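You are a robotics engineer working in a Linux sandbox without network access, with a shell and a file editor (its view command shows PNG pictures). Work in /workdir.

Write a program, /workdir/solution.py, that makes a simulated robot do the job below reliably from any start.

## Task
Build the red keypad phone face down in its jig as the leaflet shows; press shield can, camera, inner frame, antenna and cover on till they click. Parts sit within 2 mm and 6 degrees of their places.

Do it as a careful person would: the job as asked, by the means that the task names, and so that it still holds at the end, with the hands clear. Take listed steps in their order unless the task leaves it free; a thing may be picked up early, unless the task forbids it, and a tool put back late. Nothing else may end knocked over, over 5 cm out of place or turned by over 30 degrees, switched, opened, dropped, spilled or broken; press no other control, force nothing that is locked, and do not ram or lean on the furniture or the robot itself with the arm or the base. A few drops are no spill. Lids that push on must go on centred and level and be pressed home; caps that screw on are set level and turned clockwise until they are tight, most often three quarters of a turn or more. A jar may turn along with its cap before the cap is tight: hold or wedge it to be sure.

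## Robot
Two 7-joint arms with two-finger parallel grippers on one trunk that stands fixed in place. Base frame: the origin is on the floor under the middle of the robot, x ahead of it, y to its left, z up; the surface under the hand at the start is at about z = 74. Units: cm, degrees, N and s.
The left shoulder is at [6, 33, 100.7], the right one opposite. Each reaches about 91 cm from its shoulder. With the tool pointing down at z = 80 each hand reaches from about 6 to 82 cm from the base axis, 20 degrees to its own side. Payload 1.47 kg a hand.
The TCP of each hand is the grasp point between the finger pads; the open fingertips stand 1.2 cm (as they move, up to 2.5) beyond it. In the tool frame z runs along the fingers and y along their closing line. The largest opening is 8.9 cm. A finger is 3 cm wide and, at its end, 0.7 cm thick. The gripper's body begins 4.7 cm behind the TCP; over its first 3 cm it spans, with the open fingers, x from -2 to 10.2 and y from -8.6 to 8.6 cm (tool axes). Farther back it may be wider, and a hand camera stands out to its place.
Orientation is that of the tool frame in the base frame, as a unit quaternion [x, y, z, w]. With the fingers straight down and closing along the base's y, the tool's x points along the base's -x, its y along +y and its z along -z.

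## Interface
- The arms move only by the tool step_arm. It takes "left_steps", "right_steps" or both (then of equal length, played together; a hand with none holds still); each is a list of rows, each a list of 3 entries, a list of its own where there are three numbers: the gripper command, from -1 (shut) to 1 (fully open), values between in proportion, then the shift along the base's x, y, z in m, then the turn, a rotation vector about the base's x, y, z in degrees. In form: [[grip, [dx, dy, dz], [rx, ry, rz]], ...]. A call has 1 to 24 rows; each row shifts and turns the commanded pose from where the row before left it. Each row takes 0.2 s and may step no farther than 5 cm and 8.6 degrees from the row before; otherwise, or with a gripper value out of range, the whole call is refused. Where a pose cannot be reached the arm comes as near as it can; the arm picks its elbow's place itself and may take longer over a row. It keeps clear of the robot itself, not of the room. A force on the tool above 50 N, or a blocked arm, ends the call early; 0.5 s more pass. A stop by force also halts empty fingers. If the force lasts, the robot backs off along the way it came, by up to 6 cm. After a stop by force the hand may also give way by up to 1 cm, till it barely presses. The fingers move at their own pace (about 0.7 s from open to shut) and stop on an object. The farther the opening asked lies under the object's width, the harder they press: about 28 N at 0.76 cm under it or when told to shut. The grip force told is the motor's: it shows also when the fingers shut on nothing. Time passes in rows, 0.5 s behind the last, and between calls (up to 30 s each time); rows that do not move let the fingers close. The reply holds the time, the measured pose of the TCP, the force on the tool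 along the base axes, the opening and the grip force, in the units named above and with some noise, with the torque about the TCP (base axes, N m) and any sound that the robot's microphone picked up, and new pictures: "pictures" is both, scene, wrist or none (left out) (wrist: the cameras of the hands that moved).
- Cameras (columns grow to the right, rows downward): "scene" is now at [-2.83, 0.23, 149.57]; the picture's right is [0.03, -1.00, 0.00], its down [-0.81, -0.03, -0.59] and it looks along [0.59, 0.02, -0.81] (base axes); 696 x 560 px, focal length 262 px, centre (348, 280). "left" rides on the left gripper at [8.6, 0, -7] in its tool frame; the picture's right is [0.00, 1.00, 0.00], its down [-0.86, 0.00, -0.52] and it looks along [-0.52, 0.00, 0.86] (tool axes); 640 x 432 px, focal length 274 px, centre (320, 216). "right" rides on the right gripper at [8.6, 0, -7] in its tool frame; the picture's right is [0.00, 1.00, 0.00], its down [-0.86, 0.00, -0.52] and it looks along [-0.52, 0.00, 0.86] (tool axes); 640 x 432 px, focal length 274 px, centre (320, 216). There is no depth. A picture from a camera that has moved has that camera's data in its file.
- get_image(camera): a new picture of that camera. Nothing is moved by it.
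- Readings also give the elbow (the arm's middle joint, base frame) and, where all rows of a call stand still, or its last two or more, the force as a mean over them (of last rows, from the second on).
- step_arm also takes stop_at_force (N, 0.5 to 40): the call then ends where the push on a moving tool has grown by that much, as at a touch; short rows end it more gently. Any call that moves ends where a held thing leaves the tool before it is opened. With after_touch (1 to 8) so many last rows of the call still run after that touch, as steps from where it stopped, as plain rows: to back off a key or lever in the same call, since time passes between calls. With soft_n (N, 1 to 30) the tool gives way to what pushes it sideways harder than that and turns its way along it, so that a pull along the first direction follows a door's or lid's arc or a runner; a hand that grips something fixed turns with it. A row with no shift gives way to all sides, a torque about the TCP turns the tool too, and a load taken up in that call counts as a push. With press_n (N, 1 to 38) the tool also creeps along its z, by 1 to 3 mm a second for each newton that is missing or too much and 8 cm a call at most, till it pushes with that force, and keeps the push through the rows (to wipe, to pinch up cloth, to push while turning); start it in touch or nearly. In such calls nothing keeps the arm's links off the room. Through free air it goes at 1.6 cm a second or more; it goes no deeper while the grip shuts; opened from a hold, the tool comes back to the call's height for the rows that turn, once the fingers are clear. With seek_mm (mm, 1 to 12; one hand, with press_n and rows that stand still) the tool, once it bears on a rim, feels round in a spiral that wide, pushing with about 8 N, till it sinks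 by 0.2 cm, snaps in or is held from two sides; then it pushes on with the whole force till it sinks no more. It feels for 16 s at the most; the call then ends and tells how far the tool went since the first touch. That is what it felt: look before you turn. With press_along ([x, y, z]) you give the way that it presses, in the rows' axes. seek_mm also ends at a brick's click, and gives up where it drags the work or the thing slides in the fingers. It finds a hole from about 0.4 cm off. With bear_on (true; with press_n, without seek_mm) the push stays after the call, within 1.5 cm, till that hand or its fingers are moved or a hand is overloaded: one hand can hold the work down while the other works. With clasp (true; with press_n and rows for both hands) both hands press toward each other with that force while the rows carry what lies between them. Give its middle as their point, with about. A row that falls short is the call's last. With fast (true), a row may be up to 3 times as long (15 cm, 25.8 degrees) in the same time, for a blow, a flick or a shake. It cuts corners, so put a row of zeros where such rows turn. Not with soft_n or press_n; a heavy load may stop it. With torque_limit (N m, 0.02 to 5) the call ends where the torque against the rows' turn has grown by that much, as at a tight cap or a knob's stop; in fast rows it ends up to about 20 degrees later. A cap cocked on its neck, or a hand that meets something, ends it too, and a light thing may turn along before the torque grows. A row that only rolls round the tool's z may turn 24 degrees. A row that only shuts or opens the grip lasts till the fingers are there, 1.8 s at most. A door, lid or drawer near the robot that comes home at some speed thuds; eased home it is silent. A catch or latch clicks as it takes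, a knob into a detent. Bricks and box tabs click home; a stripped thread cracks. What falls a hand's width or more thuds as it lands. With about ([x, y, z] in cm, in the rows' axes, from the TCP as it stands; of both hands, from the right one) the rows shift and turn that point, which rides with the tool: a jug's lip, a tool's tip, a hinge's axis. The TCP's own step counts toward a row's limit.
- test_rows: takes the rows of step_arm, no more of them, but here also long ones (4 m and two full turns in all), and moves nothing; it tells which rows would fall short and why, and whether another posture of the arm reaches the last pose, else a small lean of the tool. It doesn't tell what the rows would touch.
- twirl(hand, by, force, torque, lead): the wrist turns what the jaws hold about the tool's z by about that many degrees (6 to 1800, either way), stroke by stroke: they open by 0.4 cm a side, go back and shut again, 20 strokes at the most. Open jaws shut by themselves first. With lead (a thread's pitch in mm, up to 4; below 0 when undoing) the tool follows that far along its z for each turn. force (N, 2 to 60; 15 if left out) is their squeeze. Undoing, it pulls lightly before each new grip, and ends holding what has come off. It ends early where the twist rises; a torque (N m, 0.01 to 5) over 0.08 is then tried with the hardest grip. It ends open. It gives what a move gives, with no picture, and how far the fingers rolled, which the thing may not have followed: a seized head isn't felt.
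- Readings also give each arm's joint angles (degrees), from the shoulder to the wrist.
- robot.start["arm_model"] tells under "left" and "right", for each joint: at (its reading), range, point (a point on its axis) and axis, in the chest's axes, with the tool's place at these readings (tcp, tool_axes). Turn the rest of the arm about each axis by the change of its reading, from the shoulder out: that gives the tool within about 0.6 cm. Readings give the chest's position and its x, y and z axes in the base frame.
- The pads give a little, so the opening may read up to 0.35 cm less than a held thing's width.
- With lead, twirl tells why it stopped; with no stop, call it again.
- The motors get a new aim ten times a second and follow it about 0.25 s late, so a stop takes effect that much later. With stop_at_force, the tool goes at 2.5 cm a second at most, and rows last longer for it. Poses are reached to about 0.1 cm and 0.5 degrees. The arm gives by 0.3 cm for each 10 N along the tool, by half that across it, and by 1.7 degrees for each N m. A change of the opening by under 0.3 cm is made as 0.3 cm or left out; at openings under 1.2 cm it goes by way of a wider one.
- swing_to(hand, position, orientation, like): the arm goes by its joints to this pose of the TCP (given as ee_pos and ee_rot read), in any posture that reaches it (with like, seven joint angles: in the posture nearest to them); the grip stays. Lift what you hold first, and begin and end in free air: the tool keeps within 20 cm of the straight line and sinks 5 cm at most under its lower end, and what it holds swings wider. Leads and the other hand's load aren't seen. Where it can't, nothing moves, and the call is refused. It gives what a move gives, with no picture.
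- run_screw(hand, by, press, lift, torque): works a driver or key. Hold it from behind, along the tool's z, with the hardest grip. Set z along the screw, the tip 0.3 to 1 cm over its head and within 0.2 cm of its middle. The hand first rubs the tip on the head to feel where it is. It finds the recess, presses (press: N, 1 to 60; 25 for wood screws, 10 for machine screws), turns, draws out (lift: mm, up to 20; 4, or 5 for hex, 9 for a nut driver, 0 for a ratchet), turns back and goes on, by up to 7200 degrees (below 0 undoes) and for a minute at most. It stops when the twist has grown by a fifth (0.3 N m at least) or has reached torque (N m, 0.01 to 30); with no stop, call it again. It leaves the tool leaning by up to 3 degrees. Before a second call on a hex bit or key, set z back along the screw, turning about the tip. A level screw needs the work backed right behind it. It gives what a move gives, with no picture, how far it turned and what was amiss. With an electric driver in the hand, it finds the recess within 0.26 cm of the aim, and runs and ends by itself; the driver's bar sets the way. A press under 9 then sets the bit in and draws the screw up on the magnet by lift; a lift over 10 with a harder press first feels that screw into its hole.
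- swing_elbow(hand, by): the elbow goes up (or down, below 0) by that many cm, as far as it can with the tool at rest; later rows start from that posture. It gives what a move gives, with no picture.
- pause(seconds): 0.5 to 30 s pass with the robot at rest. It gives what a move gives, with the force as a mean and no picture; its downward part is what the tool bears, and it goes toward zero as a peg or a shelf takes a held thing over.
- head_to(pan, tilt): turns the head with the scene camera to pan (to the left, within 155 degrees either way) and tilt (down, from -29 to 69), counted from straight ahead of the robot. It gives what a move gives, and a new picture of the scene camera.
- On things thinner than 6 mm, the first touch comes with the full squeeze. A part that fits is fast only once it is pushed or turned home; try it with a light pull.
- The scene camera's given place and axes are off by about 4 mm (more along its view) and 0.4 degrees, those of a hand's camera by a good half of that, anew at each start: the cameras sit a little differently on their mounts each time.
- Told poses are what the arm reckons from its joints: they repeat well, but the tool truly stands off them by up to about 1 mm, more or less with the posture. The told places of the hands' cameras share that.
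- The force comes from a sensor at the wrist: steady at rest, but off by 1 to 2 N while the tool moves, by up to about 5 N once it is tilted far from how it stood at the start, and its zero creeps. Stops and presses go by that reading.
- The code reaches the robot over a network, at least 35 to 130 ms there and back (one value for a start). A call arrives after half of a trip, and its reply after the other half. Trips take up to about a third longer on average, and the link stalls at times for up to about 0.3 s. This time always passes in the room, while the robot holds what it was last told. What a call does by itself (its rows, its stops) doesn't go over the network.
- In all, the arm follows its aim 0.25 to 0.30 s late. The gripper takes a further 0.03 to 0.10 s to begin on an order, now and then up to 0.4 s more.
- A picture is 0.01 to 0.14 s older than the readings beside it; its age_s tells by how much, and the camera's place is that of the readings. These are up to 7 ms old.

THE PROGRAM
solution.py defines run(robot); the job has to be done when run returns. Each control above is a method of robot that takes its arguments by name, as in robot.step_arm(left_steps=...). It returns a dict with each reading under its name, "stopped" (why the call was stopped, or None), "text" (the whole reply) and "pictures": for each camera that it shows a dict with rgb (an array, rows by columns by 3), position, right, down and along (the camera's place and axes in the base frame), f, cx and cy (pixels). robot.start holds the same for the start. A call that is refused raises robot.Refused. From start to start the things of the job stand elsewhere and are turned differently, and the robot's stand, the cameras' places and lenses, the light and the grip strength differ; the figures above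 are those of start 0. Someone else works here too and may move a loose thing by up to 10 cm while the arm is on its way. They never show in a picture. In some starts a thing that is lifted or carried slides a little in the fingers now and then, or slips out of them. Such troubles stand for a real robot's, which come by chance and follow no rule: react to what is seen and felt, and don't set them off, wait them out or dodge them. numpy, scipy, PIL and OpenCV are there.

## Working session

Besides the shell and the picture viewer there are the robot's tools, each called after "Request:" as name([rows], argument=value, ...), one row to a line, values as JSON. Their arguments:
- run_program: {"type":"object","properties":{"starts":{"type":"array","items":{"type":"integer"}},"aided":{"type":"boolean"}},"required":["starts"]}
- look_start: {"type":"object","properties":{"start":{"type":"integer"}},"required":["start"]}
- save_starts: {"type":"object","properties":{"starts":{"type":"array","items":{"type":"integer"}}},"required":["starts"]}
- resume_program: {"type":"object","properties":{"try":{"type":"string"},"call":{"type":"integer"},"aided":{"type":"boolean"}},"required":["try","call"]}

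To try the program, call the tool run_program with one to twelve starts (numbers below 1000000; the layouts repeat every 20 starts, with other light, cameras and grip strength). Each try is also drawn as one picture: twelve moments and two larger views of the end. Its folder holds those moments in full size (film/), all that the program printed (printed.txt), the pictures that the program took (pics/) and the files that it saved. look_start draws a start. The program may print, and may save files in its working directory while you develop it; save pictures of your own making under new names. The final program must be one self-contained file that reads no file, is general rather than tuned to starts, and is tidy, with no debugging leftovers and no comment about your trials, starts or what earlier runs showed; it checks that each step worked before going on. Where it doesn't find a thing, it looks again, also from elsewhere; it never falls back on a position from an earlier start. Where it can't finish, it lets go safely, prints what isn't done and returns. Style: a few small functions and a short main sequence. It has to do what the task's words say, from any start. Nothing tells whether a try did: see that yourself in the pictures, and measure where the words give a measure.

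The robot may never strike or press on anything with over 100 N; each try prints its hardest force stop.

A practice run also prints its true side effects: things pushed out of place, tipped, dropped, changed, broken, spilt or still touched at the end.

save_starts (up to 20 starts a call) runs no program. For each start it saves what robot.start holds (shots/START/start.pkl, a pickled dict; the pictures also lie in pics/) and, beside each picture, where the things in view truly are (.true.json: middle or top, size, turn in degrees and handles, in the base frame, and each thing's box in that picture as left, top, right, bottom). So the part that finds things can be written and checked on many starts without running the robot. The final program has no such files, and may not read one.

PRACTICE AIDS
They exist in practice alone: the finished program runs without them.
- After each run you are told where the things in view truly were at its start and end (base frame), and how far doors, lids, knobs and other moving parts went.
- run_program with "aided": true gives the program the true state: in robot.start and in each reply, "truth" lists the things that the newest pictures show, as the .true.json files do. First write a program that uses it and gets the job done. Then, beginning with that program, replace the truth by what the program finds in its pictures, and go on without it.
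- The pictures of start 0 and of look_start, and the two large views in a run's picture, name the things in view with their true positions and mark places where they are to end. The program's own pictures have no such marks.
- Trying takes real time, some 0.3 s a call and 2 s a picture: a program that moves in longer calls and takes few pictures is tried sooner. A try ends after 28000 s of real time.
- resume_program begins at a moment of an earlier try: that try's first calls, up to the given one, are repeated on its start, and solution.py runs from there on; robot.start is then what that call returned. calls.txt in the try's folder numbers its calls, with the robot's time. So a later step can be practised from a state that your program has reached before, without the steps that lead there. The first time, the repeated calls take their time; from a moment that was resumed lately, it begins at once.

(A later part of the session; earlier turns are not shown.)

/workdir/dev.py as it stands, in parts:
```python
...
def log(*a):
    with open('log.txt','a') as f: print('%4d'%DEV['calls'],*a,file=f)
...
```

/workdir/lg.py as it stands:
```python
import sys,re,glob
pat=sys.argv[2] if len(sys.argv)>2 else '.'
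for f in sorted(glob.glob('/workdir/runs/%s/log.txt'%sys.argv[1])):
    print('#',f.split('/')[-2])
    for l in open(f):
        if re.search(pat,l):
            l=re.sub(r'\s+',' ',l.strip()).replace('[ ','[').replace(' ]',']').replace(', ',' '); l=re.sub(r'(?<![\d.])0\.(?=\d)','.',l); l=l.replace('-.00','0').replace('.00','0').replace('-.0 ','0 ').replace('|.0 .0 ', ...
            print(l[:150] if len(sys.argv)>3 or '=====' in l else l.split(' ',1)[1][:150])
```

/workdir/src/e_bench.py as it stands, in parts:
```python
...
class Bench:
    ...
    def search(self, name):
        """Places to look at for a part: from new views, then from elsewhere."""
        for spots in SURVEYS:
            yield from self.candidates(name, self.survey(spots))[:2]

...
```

Request:
run_program(starts=[1,2,3,4,5,6], aided=true)

```text
start 1: the program ran to its end; ended at 2096 s after 1427 calls; force stops 0; side effects: none; picture: runs/036_start1/film.png
truly, at the start (base frame, cm): gold earpiece middle [52.0, -19.5, 75.5], turned -90.0 degrees; small screen middle [41.0, 17.5, 75.5], turned -90.0 degrees; white keymat middle [43.0, -11.5, 75.5], turned -90.0 degrees; green main board middle [54.5, 17.5, 75.5], turned -90.0 degrees; blue vibration motor middle [59.0, -19.5, 75.6], turned -90.0 degrees; yellow sim card middle [44.5, -20.0, 75.3], turned -90.0 degrees; round loudspeaker middle [52.0, -11.5, 75.5], turned -90.0 degrees; white battery pack middle [41.0, 9.0, 75.5], turned -90.0 degrees; shield can middle [59.0, -11.5, 75.2], turned -90.0 degrees; square camera middle [56.2, -26.7, 75.0], turned 30.0 degrees; grey inner frame middle [54.5, 9.0, 75.0], turned -90.0 degrees; orange antenna middle [59.0, -27.0, 75.5], turned -90.0 degrees; red battery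 cover middle [60.8, 29.0, 75.4], turned 78.0 degrees; blue job board middle [50.0, -1.0, 75.9], turned -90.0 degrees; red face shell middle [54.0, -1.0, 75.9], turned -90.0 degrees
truly, at the end (base frame, cm): red battery cover middle [54.1, -1.0, 76.4], turned -90.0 degrees; white usb lead middle [58.7, 60.3, 74.2]; white wide usb plug middle [56.6, 69.8, 74.4], turned 0.0 degrees; white small usb plug middle [60.8, 69.7, 74.4], turned 0.0 degrees
keymat: dropped
screen: dropped
earpiece: dropped
main board: dropped
main board: it was not found
shield can: dropped
camera: dropped
motor: dropped
inner frame: dropped
antenna: dropped
loudspeaker: dropped
loudspeaker: the fingers could not reach it
loudspeaker: the fingers could not reach it
battery: dropped
cover: dropped
The phone is built.

start 2: the program ran to its end; ended at 1203 s after 830 calls; force stops 0; side effects: none; picture: runs/036_start2/film.png
truly, at the start (base frame, cm): gold earpiece middle [47.0, -24.5, 75.5], turned -90.0 degrees; small screen middle [36.0, 12.5, 75.5], turned -90.0 degrees; white keymat middle [38.0, -16.5, 75.5], turned -90.0 degrees; green main board middle [49.5, 12.5, 75.5], turned -90.0 degrees; blue vibration motor middle [54.0, -24.5, 75.6], turned -90.0 degrees; yellow sim card middle [39.5, -25.0, 75.3], turned -90.0 degrees; round loudspeaker middle [47.0, -16.5, 75.5], turned -90.0 degrees; white battery pack middle [36.0, 4.0, 75.5], turned -90.0 degrees; shield can middle [54.0, -16.5, 75.2], turned -90.0 degrees; square camera middle [33.7, -8.9, 75.0], turned -37.0 degrees; grey inner frame middle [49.5, 4.0, 75.0], turned -90.0 degrees; orange antenna middle [54.0, -32.0, 75.5], turned -90.0 degrees; red battery cover middle [46.4,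 26.0, 75.4], turned 180.0 degrees; red face shell middle [49.0, -6.0, 75.9], turned -90.0 degrees; blue job board middle [45.0, -6.0, 75.9], turned -90.0 degrees; keypad phone leaflet middle [73.6, 4.4, 87.3], turned -88.0 degrees
truly, at the end (base frame, cm): green main board middle [49.1, -5.9, 76.0], turned -90.0 degrees; blue vibration motor middle [53.0, -7.6, 76.2], turned -90.0 degrees; yellow sim card middle [49.9, -5.9, 76.0], turned -90.0 degrees; round loudspeaker middle [47.0, -16.5, 75.5], turned -90.0 degrees; white battery pack middle [36.1, 4.0, 75.5], turned -90.0 degrees; shield can middle [45.3, -5.9, 76.1], turned -90.0 degrees; grey inner frame middle [53.1, -10.7, 75.6], turned -89.0 degrees; orange antenna middle [54.0, -32.0, 75.5], turned -90.0 degrees; red battery cover middle [46.4, 26.0, 75.4], turned 180.0 degrees; white usb lead middle [53.7, 55.3, 74.2]; white wide usb plug middle [51.6, 64.8, 74.4], turned 0.0 degrees; white small usb plug middle [55.8, 64.7, 74.4], turned 0.0 degrees
keymat: dropped
screen: dropped
earpiece: dropped
main board: dropped
shield can: dropped
camera: dropped
motor: dropped
inner frame: dropped
inner frame: the fingers could not reach it
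inner frame: the fingers could not reach it
inner frame: the fingers could not reach it
inner frame: the fingers could not reach it
inner frame: the fingers could not reach it
Stopped at the inner frame: it could not be put in. Not put in: inner frame, antenna, loudspeaker, battery, cover

start 3: the program ran to its end; ended at 1526 s after 996 calls; force stops 0; side effects: none; picture: runs/036_start3/film.png
truly, at the start (base frame, cm): gold earpiece middle [42.0, -14.5, 75.5], turned -90.0 degrees; small screen middle [31.0, 22.5, 75.5], turned -90.0 degrees; white keymat middle [33.0, -6.5, 75.5], turned -90.0 degrees; green main board middle [44.5, 22.5, 75.5], turned -90.0 degrees; blue vibration motor middle [49.0, -14.5, 75.6], turned -90.0 degrees; yellow sim card middle [34.5, -15.0, 75.3], turned -90.0 degrees; round loudspeaker middle [42.0, -6.5, 75.5], turned -90.0 degrees; white battery pack middle [31.0, 14.0, 75.5], turned -90.0 degrees; shield can middle [49.0, -6.5, 75.2], turned -90.0 degrees; square camera middle [53.6, -9.6, 75.0], turned -133.0 degrees; grey inner frame middle [48.1, 14.5, 75.0], turned -102.0 degrees; orange antenna middle [49.0, -22.0, 75.5], turned -90.0 degrees; red battery cover middle [51.6, 36.4, 75.4], turned 138.0 degrees; red face shell middle [44.0, 4.0, 75.9], turned -90.0 degrees; blue job board middle [40.0, 4.0, 75.9], turned -90.0 degrees; keypad phone leaflet middle [70.9, -0.2, 87.3], turned -94.0 degrees
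truly, at the end (base frame, cm): gold earpiece middle [49.2, 4.1, 75.6], turned -90.0 degrees; small screen middle [46.2, 4.0, 75.6], turned -90.0 degrees; white keymat middle [41.2, 4.1, 75.5], turned -90.0 degrees; green main board middle [26.1, 5.6, 74.8], turned -89.0 degrees; blue vibration motor middle [49.1, -13.8, 74.9], turned 20.0 degrees; yellow sim card middle [26.9, 5.6, 74.8], turned -89.0 degrees; round loudspeaker middle [42.0, -6.5, 75.5], turned -90.0 degrees; white battery pack middle [31.0, 14.0, 75.5], turned -90.0 degrees; shield can middle [22.3, 5.5, 74.9], turned -89.0 degrees; grey inner frame middle [48.5, 9.3, 75.5], turned -90.0 degrees; red battery cover middle [51.6, 36.4, 75.4], turned 138.0 degrees; white usb lead middle [48.7, 65.3, 74.2]; white wide usb plug middle [46.6, 74.8, 74.4], turned 0.0 degrees
keymat: dropped
screen: dropped
earpiece: dropped
main board: dropped
shield can: dropped
camera: dropped
motor: dropped
motor: it was not felt in its place
motor: it was not found
motor: the fingers missed it
motor: it was not found
motor: it was not found
inner frame: dropped
inner frame: the fingers could not reach it
inner frame: the fingers could not reach it
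inner frame: the fingers could not reach it
inner frame: the fingers could not reach it
inner frame: the fingers could not reach it
Stopped at the inner frame: it could not be put in. Not put in: inner frame, antenna, loudspeaker, battery, cover

start 4: the program ran to its end; ended at 1931 s after 1320 calls; force stops 0; side effects: none; picture: runs/036_start4/film.png
truly, at the start (base frame, cm): gold earpiece middle [42.0, -9.5, 75.5], turned -90.0 degrees; small screen middle [31.0, 27.5, 75.5], turned -90.0 degrees; white keymat middle [33.0, -1.5, 75.5], turned -90.0 degrees; green main board middle [44.5, 27.5, 75.5], turned -90.0 degrees; blue vibration motor middle [49.0, -9.5, 75.6], turned -90.0 degrees; yellow sim card middle [34.5, -10.0, 75.3], turned -90.0 degrees; round loudspeaker middle [42.0, -1.5, 75.5], turned -90.0 degrees; white battery pack middle [31.0, 19.0, 75.5], turned -90.0 degrees; shield can middle [49.0, -1.5, 75.2], turned -90.0 degrees; grey inner frame middle [51.7, 36.6, 75.0], turned -71.0 degrees; orange antenna middle [49.0, -17.0, 75.5], turned -90.0 degrees; red battery cover middle [33.2, 38.1, 75.4], turned -153.0 degrees; red face shell middle [44.0, 9.0, 75.9], turned -90.0 degrees; blue job board middle [40.0, 9.0, 75.9], turned -90.0 degrees; keypad phone leaflet middle [68.8, 6.1, 87.3], turned -91.0 degrees
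truly, at the end (base frame, cm): square camera middle [49.9, 15.1, 75.2], turned -40.0 degrees; orange antenna middle [53.6, 8.3, 75.0], turned -136.0 degrees; red battery cover middle [44.0, 9.0, 76.4], turned -90.0 degrees; white usb lead middle [48.7, 70.3, 74.2]; white wide usb plug middle [46.6, 79.7, 74.4], turned 0.0 degrees; white small usb plug middle [50.8, 79.7, 74.4], turned 0.0 degrees
keymat: dropped
screen: dropped
earpiece: dropped
main board: dropped
shield can: dropped
shield can: it slipped out of the fingers
camera: dropped
camera: the fingers missed it
camera: the fingers missed it
camera: the fingers missed it
camera: the fingers missed it
camera: the fingers missed it
motor: dropped
inner frame: dropped
antenna: dropped
antenna: it was not found
antenna: it was not found
antenna: it was not found
antenna: it was not found
antenna: it was not found
loudspeaker: dropped
battery: dropped
cover: dropped
The phone is built.

start 5: the program ran to its end; ended at 1882 s after 1266 calls; force stops 0; side effects: none; picture: runs/036_start5/film.png
truly, at the start (base frame, cm): gold earpiece middle [57.0, -24.5, 75.5], turned -90.0 degrees; small screen middle [46.0, 12.5, 75.5], turned -90.0 degrees; white keymat middle [48.0, -16.5, 75.5], turned -90.0 degrees; green main board middle [59.5, 12.5, 75.5], turned -90.0 degrees; blue vibration motor middle [64.0, -24.5, 75.6], turned -90.0 degrees; yellow sim card middle [49.5, -25.0, 75.3], turned -90.0 degrees; round loudspeaker middle [57.0, -16.5, 75.5], turned -90.0 degrees; white battery pack middle [46.0, 4.0, 75.5], turned -90.0 degrees; shield can middle [64.0, -16.5, 75.2], turned -90.0 degrees; square camera middle [43.3, -6.2, 75.0], turned 83.0 degrees; grey inner frame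 middle [59.5, 4.0, 75.0], turned -90.0 degrees; orange antenna middle [64.0, -32.0, 75.5], turned -90.0 degrees; red battery cover middle [63.8, 28.5, 75.3], turned -179.0 degrees; blue job board middle [55.0, -6.0, 75.9], turned -90.0 degrees; red face shell middle [59.0, -6.0, 75.9], turned -90.0 degrees
truly, at the end (base frame, cm): small screen middle [45.0, -5.9, 74.8], turned -90.0 degrees; green main board middle [59.1, -5.9, 76.0], turned -90.0 degrees; blue vibration motor middle [63.0, -7.6, 76.2], turned -90.0 degrees; yellow sim card middle [59.9, -5.9, 76.0], turned -90.0 degrees; round loudspeaker middle [57.0, -16.5, 75.5], turned -90.0 degrees; white battery pack middle [46.0, 4.0, 75.5], turned -90.0 degrees; shield can middle [48.0, -5.8, 75.0], turned -90.0 degrees; grey inner frame middle [63.2, -10.5, 75.8], turned -90.0 degrees; orange antenna middle [64.0, -32.0, 75.5], turned -90.0 degrees; red battery cover middle [63.9, 28.5, 75.3], turned -179.0 degrees; white usb lead middle [63.7, 55.3, 74.2]; white wide usb plug middle [61.6, 64.8, 74.4], turned 0.0 degrees; white small usb plug middle [65.8, 64.7, 74.4], turned 0.0 degrees
keymat: dropped
screen: dropped
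screen: the fingers missed it
screen: the fingers missed it
screen: the fingers missed it
screen: something is in the way of the fingers
screen: something is in the way of the fingers
earpiece: dropped
earpiece: something is in the way of the fingers
earpiece: something is in the way of the fingers
earpiece: something is in the way of the fingers
earpiece: something is in the way of the fingers
earpiece: something is in the way of the fingers
main board: dropped
shield can: dropped
shield can: the fingers missed it
shield can: the fingers missed it
shield can: the fingers missed it
shield can: the fingers missed it
shield can: the fingers missed it
camera: the fingers missed it
camera: the fingers missed it
camera: the fingers missed it
camera: the fingers missed it
camera: the fingers missed it
camera: the fingers missed it
motor: dropped
inner frame: dropped
inner frame: the fingers could not reach it
inner frame: the fingers could not reach it
inner frame: the fingers could not reach it
inner frame: the fingers could not reach it
inner frame: the fingers could not reach it
Stopped at the inner frame: it could not be put in. Not put in: inner frame, antenna, loudspeaker, battery, cover

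start 6: the program ran to its end; ended at 2210 s after 1448 calls; force stops 0; side effects: none; picture: runs/036_start6/film.png
truly, at the start (base frame, cm): gold earpiece middle [42.0, -19.5, 75.5], turned -90.0 degrees; small screen middle [31.0, 17.5, 75.5], turned -90.0 degrees; white keymat middle [33.0, -11.5, 75.5], turned -90.0 degrees; green main board middle [44.5, 17.5, 75.5], turned -90.0 degrees; blue vibration motor middle [49.0, -19.5, 75.6], turned -90.0 degrees; yellow sim card middle [34.5, -20.0, 75.3], turned -90.0 degrees; round loudspeaker middle [42.0, -11.5, 75.5], turned -90.0 degrees; white battery pack middle [31.0, 9.0, 75.5], turned -90.0 degrees; shield can middle [49.0, -11.5, 75.2], turned -90.0 degrees; grey inner frame middle [44.5, 9.0, 75.0], turned -90.0 degrees; orange antenna middle [49.0, -27.0, 75.5], turned -90.0 degrees; red battery cover middle [49.7, 30.0, 75.4], turned -144.0 degrees; red face shell middle [44.0, -1.0, 75.9], turned -90.0 degrees; blue job board middle [40.0, -1.0, 75.9], turned -90.0 degrees; keypad phone leaflet middle [67.9, -1.2, 87.3], turned -88.0 degrees
truly, at the end (base frame, cm): gold earpiece middle [47.6, -13.0, 75.0], turned -82.0 degrees; green main board middle [44.1, -1.0, 76.0], turned -90.0 degrees; blue vibration motor middle [48.0, -2.6, 76.2], turned -90.0 degrees; round loudspeaker middle [39.6, -0.5, 76.6], turned -97.0 degrees; white battery pack middle [44.0, -1.0, 76.7], turned -90.0 degrees; square camera middle [48.2, -1.0, 76.4], turned 90.0 degrees; grey inner frame middle [44.0, -1.0, 76.3], turned -90.0 degrees; orange antenna middle [49.4, -1.4, 76.7], turned -90.0 degrees; red battery cover middle [44.0, -1.0, 76.4], turned -90.0 degrees; white usb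 lead middle [48.7, 60.3, 74.2]; white wide usb plug middle [46.6, 69.7, 74.4], turned 0.0 degrees; white small usb plug middle [50.8, 69.7, 74.4], turned 0.0 degrees
keymat: dropped
screen: dropped
earpiece: dropped
earpiece: it was not found
earpiece: it was not found
earpiece: it was not found
earpiece: it was not found
earpiece: it was not found
main board: dropped
shield can: something is in the way of the fingers
shield can: something is in the way of the fingers
shield can: dropped
camera: dropped
motor: dropped
inner frame: dropped
antenna: dropped
loudspeaker: dropped
battery: dropped
cover: dropped
The phone is built.
```

```bash
cd /workdir; cat > cs.py <<'EOF'
import sys,re,glob
for f in sorted(glob.glob('/workdir/runs/%s/log.txt'%sys.argv[1])):
    out=[]; cur=None
    for l in open(f):
        n=l.split()[0]
        if '=====' in l: cur=dict(name=l.split()[2][:6],n=n,t='',s=''); out.append(cur); drop=False
        elif cur is None: continue
        elif 'DROP' in l: drop=True
        elif ' found ' in l and drop and not cur['t']:
            m=re.search(r' t(\d+) \[(\S+),',l); cur['t']='t%s z%.1f'%(m.group(1),float(m.group(2))-74.6) if m else '?'
        elif 'reach [' in l: cur['s']+='r'
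        elif 'SHOVE' in l: cur['s']+='p'
        elif 'TURN' in l: cur['s']+='u'
        elif 'STROKE' in l: cur['s']+='s'
        elif 'STOPPED' in l and '50 N' in l: cur['s']+='!'
        elif 'TROUBLE' in l and 'dropped' not in l: cur['s']+='T'
        elif 'FAILED' in l: cur['s']+=' FAILED@'+cur['n']
    print(f.split('/')[-2],' | '.join('%s %s %s'%(c['name'],c['t'],c['s']) for c in out))
EOF
python cs.py '036*'
```

```text
036_start1 keymat t0 z0.0 r | screen t0 z0.7  | earpie t0 z0.0 r | main t5 z1.1 Tr | shield t15 z0.0 r | camera t0 z0.0 rrrr | sim   | motor t0 z0.0 r | inner t0 z0.0  | antenn t0 z0.0 r | loudsp t38 z-0.2 rrrrrrrrrrrrrrrrrrrrrrrrrrrrrrTrrrrrrrrrrrrrrrrrrrrrrrrrrrrrrTr | batter t17 z0.0 r | cover t0 z0.0 r
036_start2 keymat t0 z0.7  | screen t20 z0.0 rs | earpie t0 z0.7  | main t5 z1.1 r | shield t13 z0.0 r | camera t0 z0.0  | sim  s | motor t0 z0.7  | inner t15 z0.0 rrrrrTrrrrrTrrrrrTrrrrrTrrrrrT FAILED@669
036_start3 keymat t0 z0.7  | screen t17 z0.0 rs | earpie t0 z0.7  | main t26 z0.0 r | shield t0 z0.0 r | camera t0 z0.0  | sim  s | motor t90 z0.0 TTrTrTT FAILED@593 | inner t12 z0.0 rrrrrTrrrrrTrrrrrTrrrrrTrrrrrT FAILED@839
036_start4 keymat t7 z0.6 r | screen t16 z0.0 r | earpie t0 z0.7  | main t14 z0.0 r | shield t0 z0.0 rTr | camera  TTTTT FAILED@486 | sim   | motor t0 z0.6 r | inner t0 z0.0  | antenn t90 z0.0 TTTTT FAILED@811 | loudsp t0 z0.0 r | batter t0 z0.7  | cover t3 z0.0 r
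036_start5 keymat t0 z0.0 r | screen t11 z1.2 rTrTrTrTrT FAILED@144 | earpie t0 z0.0 rTrTrTrTrT FAILED@353 | main t12 z0.0 r | shield t0 z0.0 rTrTrTrTrT FAILED@628 | camera  TTTrTTT FAILED@856 | sim  s | motor t0 z0.7  | inner t18 z0.0 rrrrrTrrrrrTrrrrrTrrrrrTrrrrrT FAILED@1110
036_start6 keymat t0 z0.0 rr | screen t0 z0.7 rs | earpie t90 z0.0 TTTTT FAILED@234 | main t0 z0.7  | shield t23 z0.7 TTrrrrrrr | camera t0 z0.0  | sim  s | motor t0 z0.0 r | inner t0 z0.0  | antenn t0 z0.0 r | loudsp t29 z-0.1 r | batter t16 z0.0 rs | cover t0 z0.0 r
```

```bash
cd /workdir && sec(){ python lg.py "036_start$1" . 1 | awk -v n="===== $2" 'index($0,"=====")>0{p=index($0,n)>0} p' | head -$3; }; sec 5 screen 26; sec 4 camera 18; sec 3 motor 30; sec 2 inner 14; sec 4 shield 14
```

```text
144 ===== screen 371
148 found right [46.06 12.48 75.59|-.0] t0 .96 T[46.0 12.5 75.5] y0 t0 [75.3 75.6]
161 gap 4.58 4.60
163 DROP 7/13 hand [-.4 -2.21]
163 TROUBLE dropped
173 found right [55.36 -7.91 76.49|-.3 10.5 -1.0] t10 .87 T[55.3 -7.9 76.4] y-1 t11 [75.8 77.0]
176 reach [.08 -1.90 -.41|-7.9 -8.6 89.7] -.47
180 gap 4.55 4.52
190 found right [45.17 -6.02 75.45|-.1 13.6 -.9] t13 .88 T[45.1 -6.0 75.3] y-1 t14 [74.6 76.0]
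204 gap 3.88 4.60
204 TROUBLE the fingers missed it
214 found right [44.70 -6.08 75.48|.1 15.0 -3.6] t15 .89 T[44.6 -6.0 75.4] y-3 t15 [74.6 76.1]
217 reach [.15 0 -.58|-11.5 -12.1 89.4] -.42
221 gap 4.51 4.44
231 found right [45.18 -6.04 75.42|-.2 13.1 -.1] t13 .87 T[45.1 -6.0 75.3] y0 t13 [74.6 76.0]
233 TOUCHED [-.06 .01 .18|.1 -.2 .0]
239 STOPPED stopped in row 2 (right hand): the held thing left the tool; the commanded pose is now the measured one
244 gap 3.81 4.60
244 TROUBLE the fingers missed it
254 found right [44.16 -6.06 75.46|.0 14.8 -3.2] t14 .88 T[44.1 -6.0 75.4] y-3 t15 [74.6 76.1]
257 reach [.15 0 -.57|-11.3 -11.9 89.4] -.42
261 gap 4.51 4.45
271 found right [45.21 -5.97 75.33|-.3 11.0 .5] t10 .86 T[45.1 -5.9 75.2] y1 t11 [74.6 75.8]
273 TOUCHED [-.01 .05 .17|-.2 .0 -.1]
283 gap 3.85 4.60
283 TROUBLE the fingers missed it
486 ===== camera 1223
490 lies [(1503 0 0) (1442 0 0) (1437 0 0) (1409 178 50) (1376 178 40) (1376 178 59)]
490 block [26.39 -8.85 75.17|50.0] tilt 0 .93 T[26.4 -8.9 75.0] y48 t0 [74.6 75.5]
490 found left [26.38 -8.84 75.13|48.4] t0 .70 T[26.4 -8.9 75.0] y48 t0 [74.6 75.5]
501 gap 1.15 1.19
503 DROP 9/15 hand [6.32 2.42]
503 TROUBLE dropped
513 lies [(1343 90 -130) (1336 90 -120) (1260 117 50) (1251 90 -140) (1247 117 59) (1241 117 40)]
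513 block [49.98 14.79 75.19|97.5 45.5 -97.5] tilt 89 .95 T[50.2 14.8 75.2] y51 t90 [74.6 75.8]
523 gap .0 .85
523 TROUBLE the fingers missed it
533 lies [(1342 90 -130) (1322 90 -120) (1254 117 50) (1247 90 -140) (1243 117 59) (1238 117 40)]
533 block [49.91 14.83 75.19|97.5 45.5 -97.5] tilt 89 .94 T[50.1 14.9 75.2] y50 t90 [74.6 75.8]
543 gap .0 .85
543 TROUBLE the fingers missed it
553 lies [(1341 90 -130) (1316 90 -120) (1285 117 50) (1258 117 40) (1258 117 59) (1248 90 70)]
553 block [49.88 14.85 75.19|97.5 45.5 -97.5] tilt 89 .94 T[50.1 14.9 75.2] y50 t90 [74.6 75.8]
563 gap .0 .85
593 ===== motor 1554
597 found right [48.98 -14.28 75.94|-1.4] t0 .80 T[49.0 -14.5 75.6] y0 t0 [75.3 75.9]
608 gap 1.52 1.50
610 DROP 1/10 hand [.45 -9.86]
610 TROUBLE dropped
622 found left [47.94 2.52 76.23|-36.1 -1.2 -1.0] t36 .57 T[49.1 -13.8 74.9] y53 t90 [74.6 75.3]
626 base [-.08 .09 0|-.1] .79
626 LOOK [-.17 .17 .12|-6.8 5.3 -1.7] .58 T[49.1 -13.8 74.9] y53 t90 [74.6 75.3]
629 FEEL -.35
629 TROUBLE it was not felt in its place
651 found left [42.11 -6.69 76.09|-5.1] t0 .28 T[49.1 -13.8 74.9] y104 t90 [74.6 75.3]
671 found left [48.73 14.79 75.68|-4.1 .5 76.9] t3 .34 T[49.1 -13.8 74.9] y104 t90 [74.6 75.3]
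671 TROUBLE it was not found
693 found left [42.12 -6.69 76.10|-.1] t0 .30 T[49.1 -13.8 74.9] y104 t90 [74.6 75.3]
697 found left [37.24 7.74 75.33|-38.7 -10.2 -8.6] t39 .35 T[49.1 -13.8 74.9] y104 t90 [74.6 75.3]
697 MOVED [37.04 7.88 75.60|.0] [48.10 2.57 75.60|.0]
701 found left [47.95 2.43 76.29|-.1] t0 .62 T[49.1 -13.8 74.9] y104 t90 [74.6 75.3]
704 reach [0 -1.20 0|90.0] -.36
708 gap .66 1.50
708 TROUBLE the fingers missed it
730 found left [42.01 -6.43 75.69|43.6] t0 .31 T[49.1 -13.8 74.9] y104 t90 [74.6 75.3]
730 MOVED [42.36 -6.03 75.60|50.0] [48.25 2.44 75.60|.0]
734 found left [47.93 2.50 76.21|-35.5 -1.8 -1.6] t35 .59 T[49.1 -13.8 74.9] y104 t90 [74.6 75.3]
737 reach [-.02 -.90 -.42|29.5 -26.2 87.5] -.47
741 gap 1.79 1.50
751 found left [30.09 4.03 74.98|.8] t0 .54 T[49.1 -13.8 74.9] y111 t90 [74.6 75.3]
767 found left [42.04 -6.65 75.27|-1.4 -46.5 46.2] t45 .31 T[49.1 -13.8 74.9] y111 t90 [74.6 75.3]
781 TROUBLE it was not found
793 found left [48.63 14.43 75.72|78.2] t0 .40 T[49.1 -13.8 74.9] y111 t90 [74.6 75.3]
809 found left [42.27 -6.51 75.82|12.6 -.5 15.4] t12 .33 T[49.1 -13.8 74.9] y111 t90 [74.6 75.3]
669 ===== inner frame 1739
673 found right [49.46 40 75.05|.0 0 .1] t0 .99 T[49.5 4.0 75.0] y0 t0 [74.6 75.4]
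689 gap 5.07 5.10
691 DROP 6/10 hand [.04 -.06]
691 TROUBLE dropped
701 found right [53.06 -10.94 75.75|15.4 .2 -1.5] t15 .93 T[53.1 -10.9 75.7] y-2 t15 [74.6 76.8]
704 reach [6.05 -.18 -.65|-15.4 -.4 -.1] 1.82
707 reach [0 -.18 -.65|-15.4 -.4 -.1] 1.26
710 reach [-3.02 -.18 -.65|-15.4 -.4 -.1] .76
713 reach [3.03 -.18 -.65|-15.4 -.4 -.1] .69
716 reach [-6.05 -.18 -.65|-15.4 -.4 -.1] .94
716 TROUBLE the fingers could not reach it
726 found right [53.09 -10.88 75.74|15.6 .0 -.7] t15 .92 T[53.1 -10.8 75.7] y-1 t15 [74.6 76.7]
729 reach [6.05 -.18 -.66|-15.6 -.1 -.0] 1.77
375 ===== shield can 932
381 found right [49.02 -1.60 75.40|-.1] t0 .84 T[49.0 -1.5 75.2] y0 t0 [75.1 75.4]
395 gap 3.0 30
397 DROP 3/8 hand [-3.76 .06]
397 TROUBLE dropped
409 found left [45.23 3.25 74.83|4.3] t0 .88 T[45.3 3.2 74.7] y4 t0 [74.6 74.9]
412 reach [0 0 0|90.0] -.31
416 gap 2.21 2.20
419 TROUBLE it slipped out of the fingers
429 found left [29.93 9.02 74.82|.4] t0 .88 T[30.0 9.0 74.7] y0 t0 [74.6 74.9]
432 reach [0 0 0|.0] -.33
436 gap 3.0 30
446 found left [29.97 90 74.82|-.0] t0 .89 T[30.1 8.9 74.7] y0 t0 [74.6 74.9]
448 TOUCHED [0 -.01 .10|-.3 .1 .4]
```

```bash
cd /workdir && wc -l src/*.py && cat build.py && cat src/e_bench.py
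```

```text
   88 src/a_shapes.py
   53 src/b_models.py
  179 src/c_vision.py
  137 src/c_wfind.py
  177 src/d_hand.py
  118 src/e_bench.py
  188 src/f_steps.py
  102 src/f_tput.py
   74 src/g_main.py
 1116 total
import sys,glob,re
src=''.join(open(f).read() for f in sorted(glob.glob('/workdir/src/[a-%s]_*.py'%(sys.argv[1]))))
if len(sys.argv)>2:
    d=open('/workdir/dv.py').read(); src+='\n'+d[d.index('def overlay'):d.index('def grid')]
    for f in sys.argv[2:]: src+=open(f).read()
else:
    src=''.join(l for l in src.splitlines(True) if not l.rstrip().endswith('#dev')).replace(' @ ERR(step)','')
open('/workdir/solution.py','w').write(src)


# ---------------------------------------------------------------- the leaflet

# A part's top goes to seat in the frame of its base. The jaws take it turned by turn, off its middle by offset,
# and with their tips depth under its top.
Step = namedtuple('Step', 'name base seat turn offset depth clicks')
STEPS = [Step('keymat', 'shell', (-2.9, 0, 0.27), 0, (0, 0), 0.45, False),
         Step('screen', 'shell', (2.1, 0, 0.32), 90, (0, 0), 0.45, False),
         Step('earpiece', 'shell', (5.22, 0, 0.39), 0, (0, 0), 0.42, False),
         Step('main board', 'shell', (0, 0, 0.52), 0, (0, 0), 0.48, False),
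         Step('shield can', 'main board', (-3.8, 0, 0.3), 0, (0, 0), 0.42, True),
         Step('camera', 'main board', (4.1, 0, 0.59), 0, (0, 0), 0.44, True),
         Step('sim card', 'main board', (0.8, 0, 0.07), 0, (0, 0), 0.45, False),
         Step('motor', 'main board', (3.9, -1.7, 0.61), 90, (0, -0.6), 0.45, False),
         Step('inner frame', 'main board', (0, 0, 0.49), 0, (0, 0), 0.42, True),
         Step('antenna', 'inner frame', (5.36, -0.36, 0.46), 0, (0, 0), 0.45, True),
         Step('loudspeaker', 'inner frame', (-4.4, 0.4, 0.45), 0, (0, 0), 0.42, False),
         Step('battery', 'inner frame', (-0.02, 0, 0.52), 0, (0, 0), 0.42, False),
         Step('cover', 'inner frame', (0, 0, 0.69), 0, (0, 0), 0.8, True)]


# ---------------------------------------------------------------- the work place

MAT_MIDDLE, MAT_SIZE = np.array([-4, 0]), np.array([32, 68])    # in the phone's frame
SOCKET = (4.1, 0.45, 0.3)    # where the jaws can take the main board's camera socket
SURVEYS = ([(-10, 19), (5, 19), (-10, -19), (5, -19)],
           [(-14, 5), (-3, 31), (9, 10), (-14, -5), (-3, -31), (9, -10)])


class Bench:
    """The two hands, the mat, where the parts lay at first, and where those in the phone now sit."""

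    def __init__(self, robot, hands):
        self.hands, self.active = hands, None
        self.mat = look_for_mat(robot)
        self.first_places, self.seats = {}, {'shell': np.eye(4)}
        self.views = self.first_views = self.survey(SURVEYS[0])
        for name in sorted(SHAPES, key=lambda name: name == 'camera'):
            for place in self.candidates(name, self.first_views)[:1]:
                self.first_places[name] = place

    def use(self, hand):
        """Gets the other hand out of the way."""
        if self.active not in (None, hand):
            self.active.park()
        self.active = hand
        return hand

    def hand_for(self, *places):
        return self.use(min(self.hands, key=lambda hand: max(hand.stretch(place) for place in places)))

    def seat_of(self, step):
        return self.active.phone @ self.seats[step.base] @ flat(step.seat)

    def survey(self, spots):
        views = []
        for x, y in spots:
            hand = self.use(self.hands[y < 0])
            hand.opening = WIDEST
            hand.travel(flat((min(self.mat[0] + x, 62), self.mat[1] + y, TABLE + 19)))
            views.append(hand.look())
        return views

    def candidates(self, name, views):
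        """Where the views may show the part. The black stands of other parts look much like the camera."""
        def is_stand(place):
            return any((np.abs(inv(other) @ place)[:2, 3] < SHAPES[other_name].size / 2 + 0.3).all()
                       for other_name, other in self.first_places.items() if other_name != name)

        return [place for place in sightings(SHAPES[name], views, TABLE + 1.0 - SHAPES[name].low[2])
                if name != 'camera' or not is_stand(place)]

    def search(self, name):
        """Places to look at for a part: from new views, then from elsewhere."""
        for spots in SURVEYS:
            yield from self.candidates(name, self.survey(spots))[:2]

    def stereo(self, above):
        self.views = self.active.stereo(above, farthest=self.mat[0] + 14)
        return self.views


def look_for_mat(robot):
    for pan, tilt in ((0, 50), (0, 38), (25, 50), (-25, 50)):
        middle = find_mat(View(robot.head_to(pan=pan, tilt=tilt)['pictures']['scene']))
        if middle is not None:
            return middle
    raise Trouble('the mat was not found')


def calibrate(bench, hand, shell):
    """Measures the empty shell with this hand, and with it how the camera sits on the hand."""
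    shape, views = SHAPES['shell'], []
    bench.use(hand)
    for x, y, yaw in ((0, 4, 0), (0, -4, 0), (4, 0, 0), (3, 3, 90), (-3, 3, 90)):
        hand.travel(flat(shell[:3, 3] + (x, y * hand.sign, 5.5), yaw * hand.sign))
        views.append(hand.look())
    shell = fit(shape, shell, views, (0.5, 0.5, 0.3, 0, 0, 3), (0.2, 0.2, 0.2, 0.3, 0.3, 0.3), span=16)[0]
    hand.opening = 4.6
    hand.travel(raised(shell, 4.2))
    shell[2, 3] = hand.feel(2.5) - shape.high[2]
    hand.move(raised(hand.place, 2))
    for span in (14, 6, 3, 0):
        shell, share, change = fit(shape, shell, views, (0.5, 0.5, 0, 0, 0, 3), (0.2,) * 3 + (0.3,) * 3, span)
        hand.mount = hand.mount @ change
        for view in views:
            view.camera = view.told @ hand.mount
        log('cal', hand.side, fmt(shell), '%.2f' % share, fmt(hand.mount))  #dev
    hand.phone, hand.opening = shell, WIDEST
    return share > 0.7


def find_phone(bench):
    for shell in chain(bench.candidates('shell', bench.first_views)[:2], bench.search('shell')):
        if all(calibrate(bench, hand, shell) for hand in bench.hands[::-1]):
            return
    raise Trouble('the shell was not found')
```

```bash
cd /workdir && cat src/f_steps.py
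```

```text
# ---------------------------------------------------------------- picking a part up


def width_of(step):
    return SHAPES[step.name].size[0 if step.turn else 1]


def grasp_for(bench, step, part):
    """One of the part's poses that look the same and the hand's pose in its frame: those that suit the wrist."""
    hand, seat = bench.active, bench.seat_of(step)
    height = finger_length(width_of(step)) - step.depth
    ways = [(part @ flat((0, 0, 0), turn), flat((*step.offset, height), step.turn + flip))
            for turn in range(0, 360, SHAPES[step.name].symmetry or 10) for flip in (0, 180)]
    return min(ways, key=lambda way: 1.1 * hand.strain(way[0] @ way[1]) + hand.strain(seat @ way[1]))


def pick(bench, step, part):
    """Takes the part, after letting it find its middle between the jaws. Returns its pose in the hand."""
    hand, width = bench.active, width_of(step)
    part, grasp = grasp_for(bench, step, part)
    hand.opening = width + 0.7
    hand.travel(raised(part @ grasp, 1.5))
    if hand.lower(part @ grasp):
        log('   TOUCHED', fmt(inv(part @ grasp) @ hand.place))  #dev
        hand.settle(raised(at_least(part @ grasp, hand.place[2, 3]), 0.08), within=0.03, tries=3)
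        hand.lower(part @ grasp)
    else:
        hand.settle(part @ grasp, within=0.03, tries=5)
    if hand.tip_height() > part[2, 3] - LEAST_DEPTH:
        raise Trouble('something is in the way of the fingers')
    held = inv(hand.place) @ part
    hand.squeeze(width)
    hand.grip(width + 0.4)
    hand.lift(width)
    return held


def fit_loose(shape, start, views):
    """The pose of a loose part at whatever height and either way round, and the share of edges that agree.
    If it does not seem to lie level, it is tried leaning to every side."""
    def best(starts, span, tilt):
        spread = (0.5, 0.5, 0.5, tilt, tilt, 5 * bool(shape.symmetry))
        return max((fit(shape, start, views, spread, span=span)[:2] for start in starts), key=lambda result: result[1])

    def both_ways(place):
        return [place @ flat((0, 0, 0), turn) for turn in (0, 180)[:1 + (shape.symmetry == 360)]]

    tilt = 4 * (shape.size.max() > 8)
    level = best(both_ways(best([raised(start, z) for z in (-0.4, 0.3)], 10, tilt)[0]), 2, tilt)
    if level[1] > 0.8:
        return level
    pitch, roll = np.minimum(np.degrees(1 / shape.size), 13)
    leans = [(0, 0, 0)] + [turn for k in (-2, -1, 1, 2) for turn in ((k * roll, 0, 0), (0, k * pitch, 0))]
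    leaning = best([place for lean in leans for place in both_ways(start @ pose(turn=lean))], 12, 8)
    for _ in range(2):
        leaning = best(both_ways(leaning[0]), 4, 8)
    return max(level, (leaning[0], leaning[1] - 0.08), key=lambda result: result[1])


def measure(bench, step, rough):
    """Looks closely at a loose part, and follows it if it has been moved. Returns its pose or None.
    A camera that has tumbled, or lies at the mat's edge, is first stood up."""
    shape = SHAPES[step.name]
    for _ in range(6):
        hand = bench.hand_for(rough, bench.seat_of(step))
        above = raised(np.matmul(*grasp_for(bench, step, rough)), 3)
        views = bench.stereo(flat(above[:3, 3]) if step.name == 'camera' else above)
        near = [place for place in bench.candidates(step.name, views) if apart(place, rough) < 14]
        start = next((place for place in near if apart(place, rough) < 2), rough)
        if step.name == 'camera' and not is_over_jig(hand.phone, start):
            on_mat = way_off_mat(hand.phone, start)[0] < -1.8
            start, share = fit_block(shape, start, views, on_mat)
            log('block', fmt(start), 'tilt %d' % tilt_of(start), '%.2f' % share, truth(step.name)); show('block', shape, start, views)  #dev
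            if share > 0.5 and (tilt_of(start) > 10 or not on_mat):
                rough = stand_up(bench, start, on_mat)
                continue
        part, share = fit_loose(shape, start, views)
        log('found', hand.side, fmt(part), 't%d %.2f' % (tilt_of(part), share), truth(step.name)); show('found ' + step.name, shape, part, views)  #dev
        if share > 0.55:
            return part
        if not near or apart(near[0], rough) < 2:
            break
        log('   MOVED', fmt(rough), fmt(near[0]))  #dev
        rough = near[0]
    return None


def find(bench, step, guesses):
    for rough in chain(guesses[:2], bench.search(step.name)):
        part = measure(bench, step, rough)
        if part is not None:
            return part
    raise Trouble('it was not found')


# ---------------------------------------------------------------- parts that lie badly


def way_off_mat(phone, place):
    """How far a place lies beyond the mat's nearest edge, and the yaw that points out over that edge."""
    at = (inv(phone) @ place)[:2, 3] - MAT_MIDDLE
    axis = np.argmax(np.abs(at) - MAT_SIZE / 2)
    return abs(at[axis]) - MAT_SIZE[axis] / 2, yaw_of(phone) + 90 * axis + 180 * (at[axis] < 0)


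def is_over_jig(phone, place):
    return (np.abs(inv(phone) @ place)[:2, 3] < (7.5, 4)).all()


def free_spot(bench, shape):
    """A place on the mat in front of the jig with room for the part and the fingers."""
    phone = bench.active.phone
    spots = [flat((*(phone @ pose((x, y, 0)))[:2, 3], MAT_TOP - shape.low[2]))
             for x in (-14, -11, -17) for y in (0, -3, 3, -6, 6)]
    return max(spots, key=lambda spot: round(bare_share(bench.first_views, spot, shape.size / 2 + 1.8), 2))


def lay_down(hand, held, spot, turn):
    """Carries the part to the spot with the hand turned so, and sets it down."""
    target = pose(spot[:3, 3] - apply(turn, held[:3, 3])) @ turn
    hand.travel(raised(target, 5))
    hand.move(raised(target, 2.5))
    hand.let_go(slack=1.0)
    return spot


def stand_up(bench, camera, on_mat):
    """Takes the camera with a corner of the fingers and sets it down at a free spot, which it returns.
    One that lies on the mat is tipped back onto its base on the way."""
    hand, middle = bench.active, flat(apply(camera, np.array([0, 0, -0.15])))
    yaw = np.degrees(np.arctan2(camera[1, 2], camera[0, 2])) if on_mat else way_off_mat(hand.phone, camera)[1]
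    grasp = middle @ flat((0, 0, finger_length(1.2) - 0.3), yaw + 180) @ pose((-0.8, 0, 0))
    tip_it = on_mat and (inv(hand.phone) @ camera)[0, 3] < 5
    if not tip_it:
        grasp = min(grasp, grasp @ flat((0, 0, 0), 180), key=hand.strain)
    hand.opening = 2.6
    hand.travel(raised(grasp, 2))
    if hand.lower(grasp):
        hand.move(raised(hand.place, 0.08))
    held = inv(hand.place) @ middle
    hand.lift(0.85, slack=0.85)
    turn = flat((0, 0, 0), 90 * hand.sign) @ pose(turn=(0, 62, 0)) if tip_it else np.eye(4)
    log('   tipped', tip_it)  #dev
    return lay_down(hand, held, free_spot(bench, SHAPES['camera']), turn)


def rough_grasps(shape, part, views):
    """Ways to take a part that lies anyhow: the middle between the edges that the jaws meet, and the width there.
    Those with bare mat under the fingers come first."""
    ways = []
    for turn in range(0, 180, 90 if shape.symmetry else 30):
        long, wide = shape.size[::-1] if turn == 90 else shape.size
        for shift in np.linspace(-1, 1, 5):
            middle = part @ flat((0, 0, 0), turn) @ pose((shift * max(long / 2, 1.2), 0, 0))
            edges = apply(part @ flat((0, 0, 0), turn), np.array([[shift * long / 2, y * wide / 2, 0] for y in (-1, 1)]))
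            across, height = edges[1] - edges[0], edges[:, 2].min()
            place = flat((*middle[:2, 3], height), np.degrees(np.arctan2(-across[0], across[1])))
            width = np.linalg.norm(across[:2])
            room = min(bare_share(views, place @ pose((0, y * (width / 2 + 0.8), 0)), (1.7, 0.5)) for y in (-1, 1))
            score = room + 0.1 * min(height - MAT_TOP, 0.6) - 0.1 * abs(across[2]) - 0.06 * abs(shift)
            if width < WIDEST - 0.7:
                ways.append((score, place, width))
    return [way[1:] for way in sorted(ways, key=lambda way: -way[0])]


def rescue(bench, step, part):
    """Takes a dropped part wherever the fingers can reach down beside it, and sets it down at a spot that it returns.
    The main board is too thin for that: it is taken by its camera socket and goes back on its stand."""
    hand, shape = bench.active, SHAPES[step.name]
    if step.name == 'main board':
        ways, spot = [(part @ flat(SOCKET, 90), 1.45)], bench.first_places[step.name]
    else:
        ways, spot = rough_grasps(shape, part, bench.views), free_spot(bench, shape)
    for place, width in ways:
        grasp = min((place @ flat((0, 0, finger_length(width)), flip) for flip in (0, 180)), key=hand.strain)
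        hand.opening = width + 0.7
        hand.travel(raised(grasp, 2))
        hand.move(grasp @ pose((0, 0, 0.8)))
        hand.lower(grasp @ pose((0, 0, -0.5)))
        log('  reach', fmt(inv(part) @ place), '%.2f' % (inv(grasp) @ hand.place)[2, 3])  #dev
        if (inv(grasp) @ hand.place)[2, 3] < -LEAST_DEPTH:
            held = inv(hand.place) @ part
            hand.lift(width)
            turns = [flat((0, 0, 0), flip - yaw_of(held)) for flip in (0, 180)]
            return lay_down(hand, held, spot, min(turns, key=lambda turn: hand.strain(spot @ turn)))
    raise Trouble('the fingers could not reach it')
```

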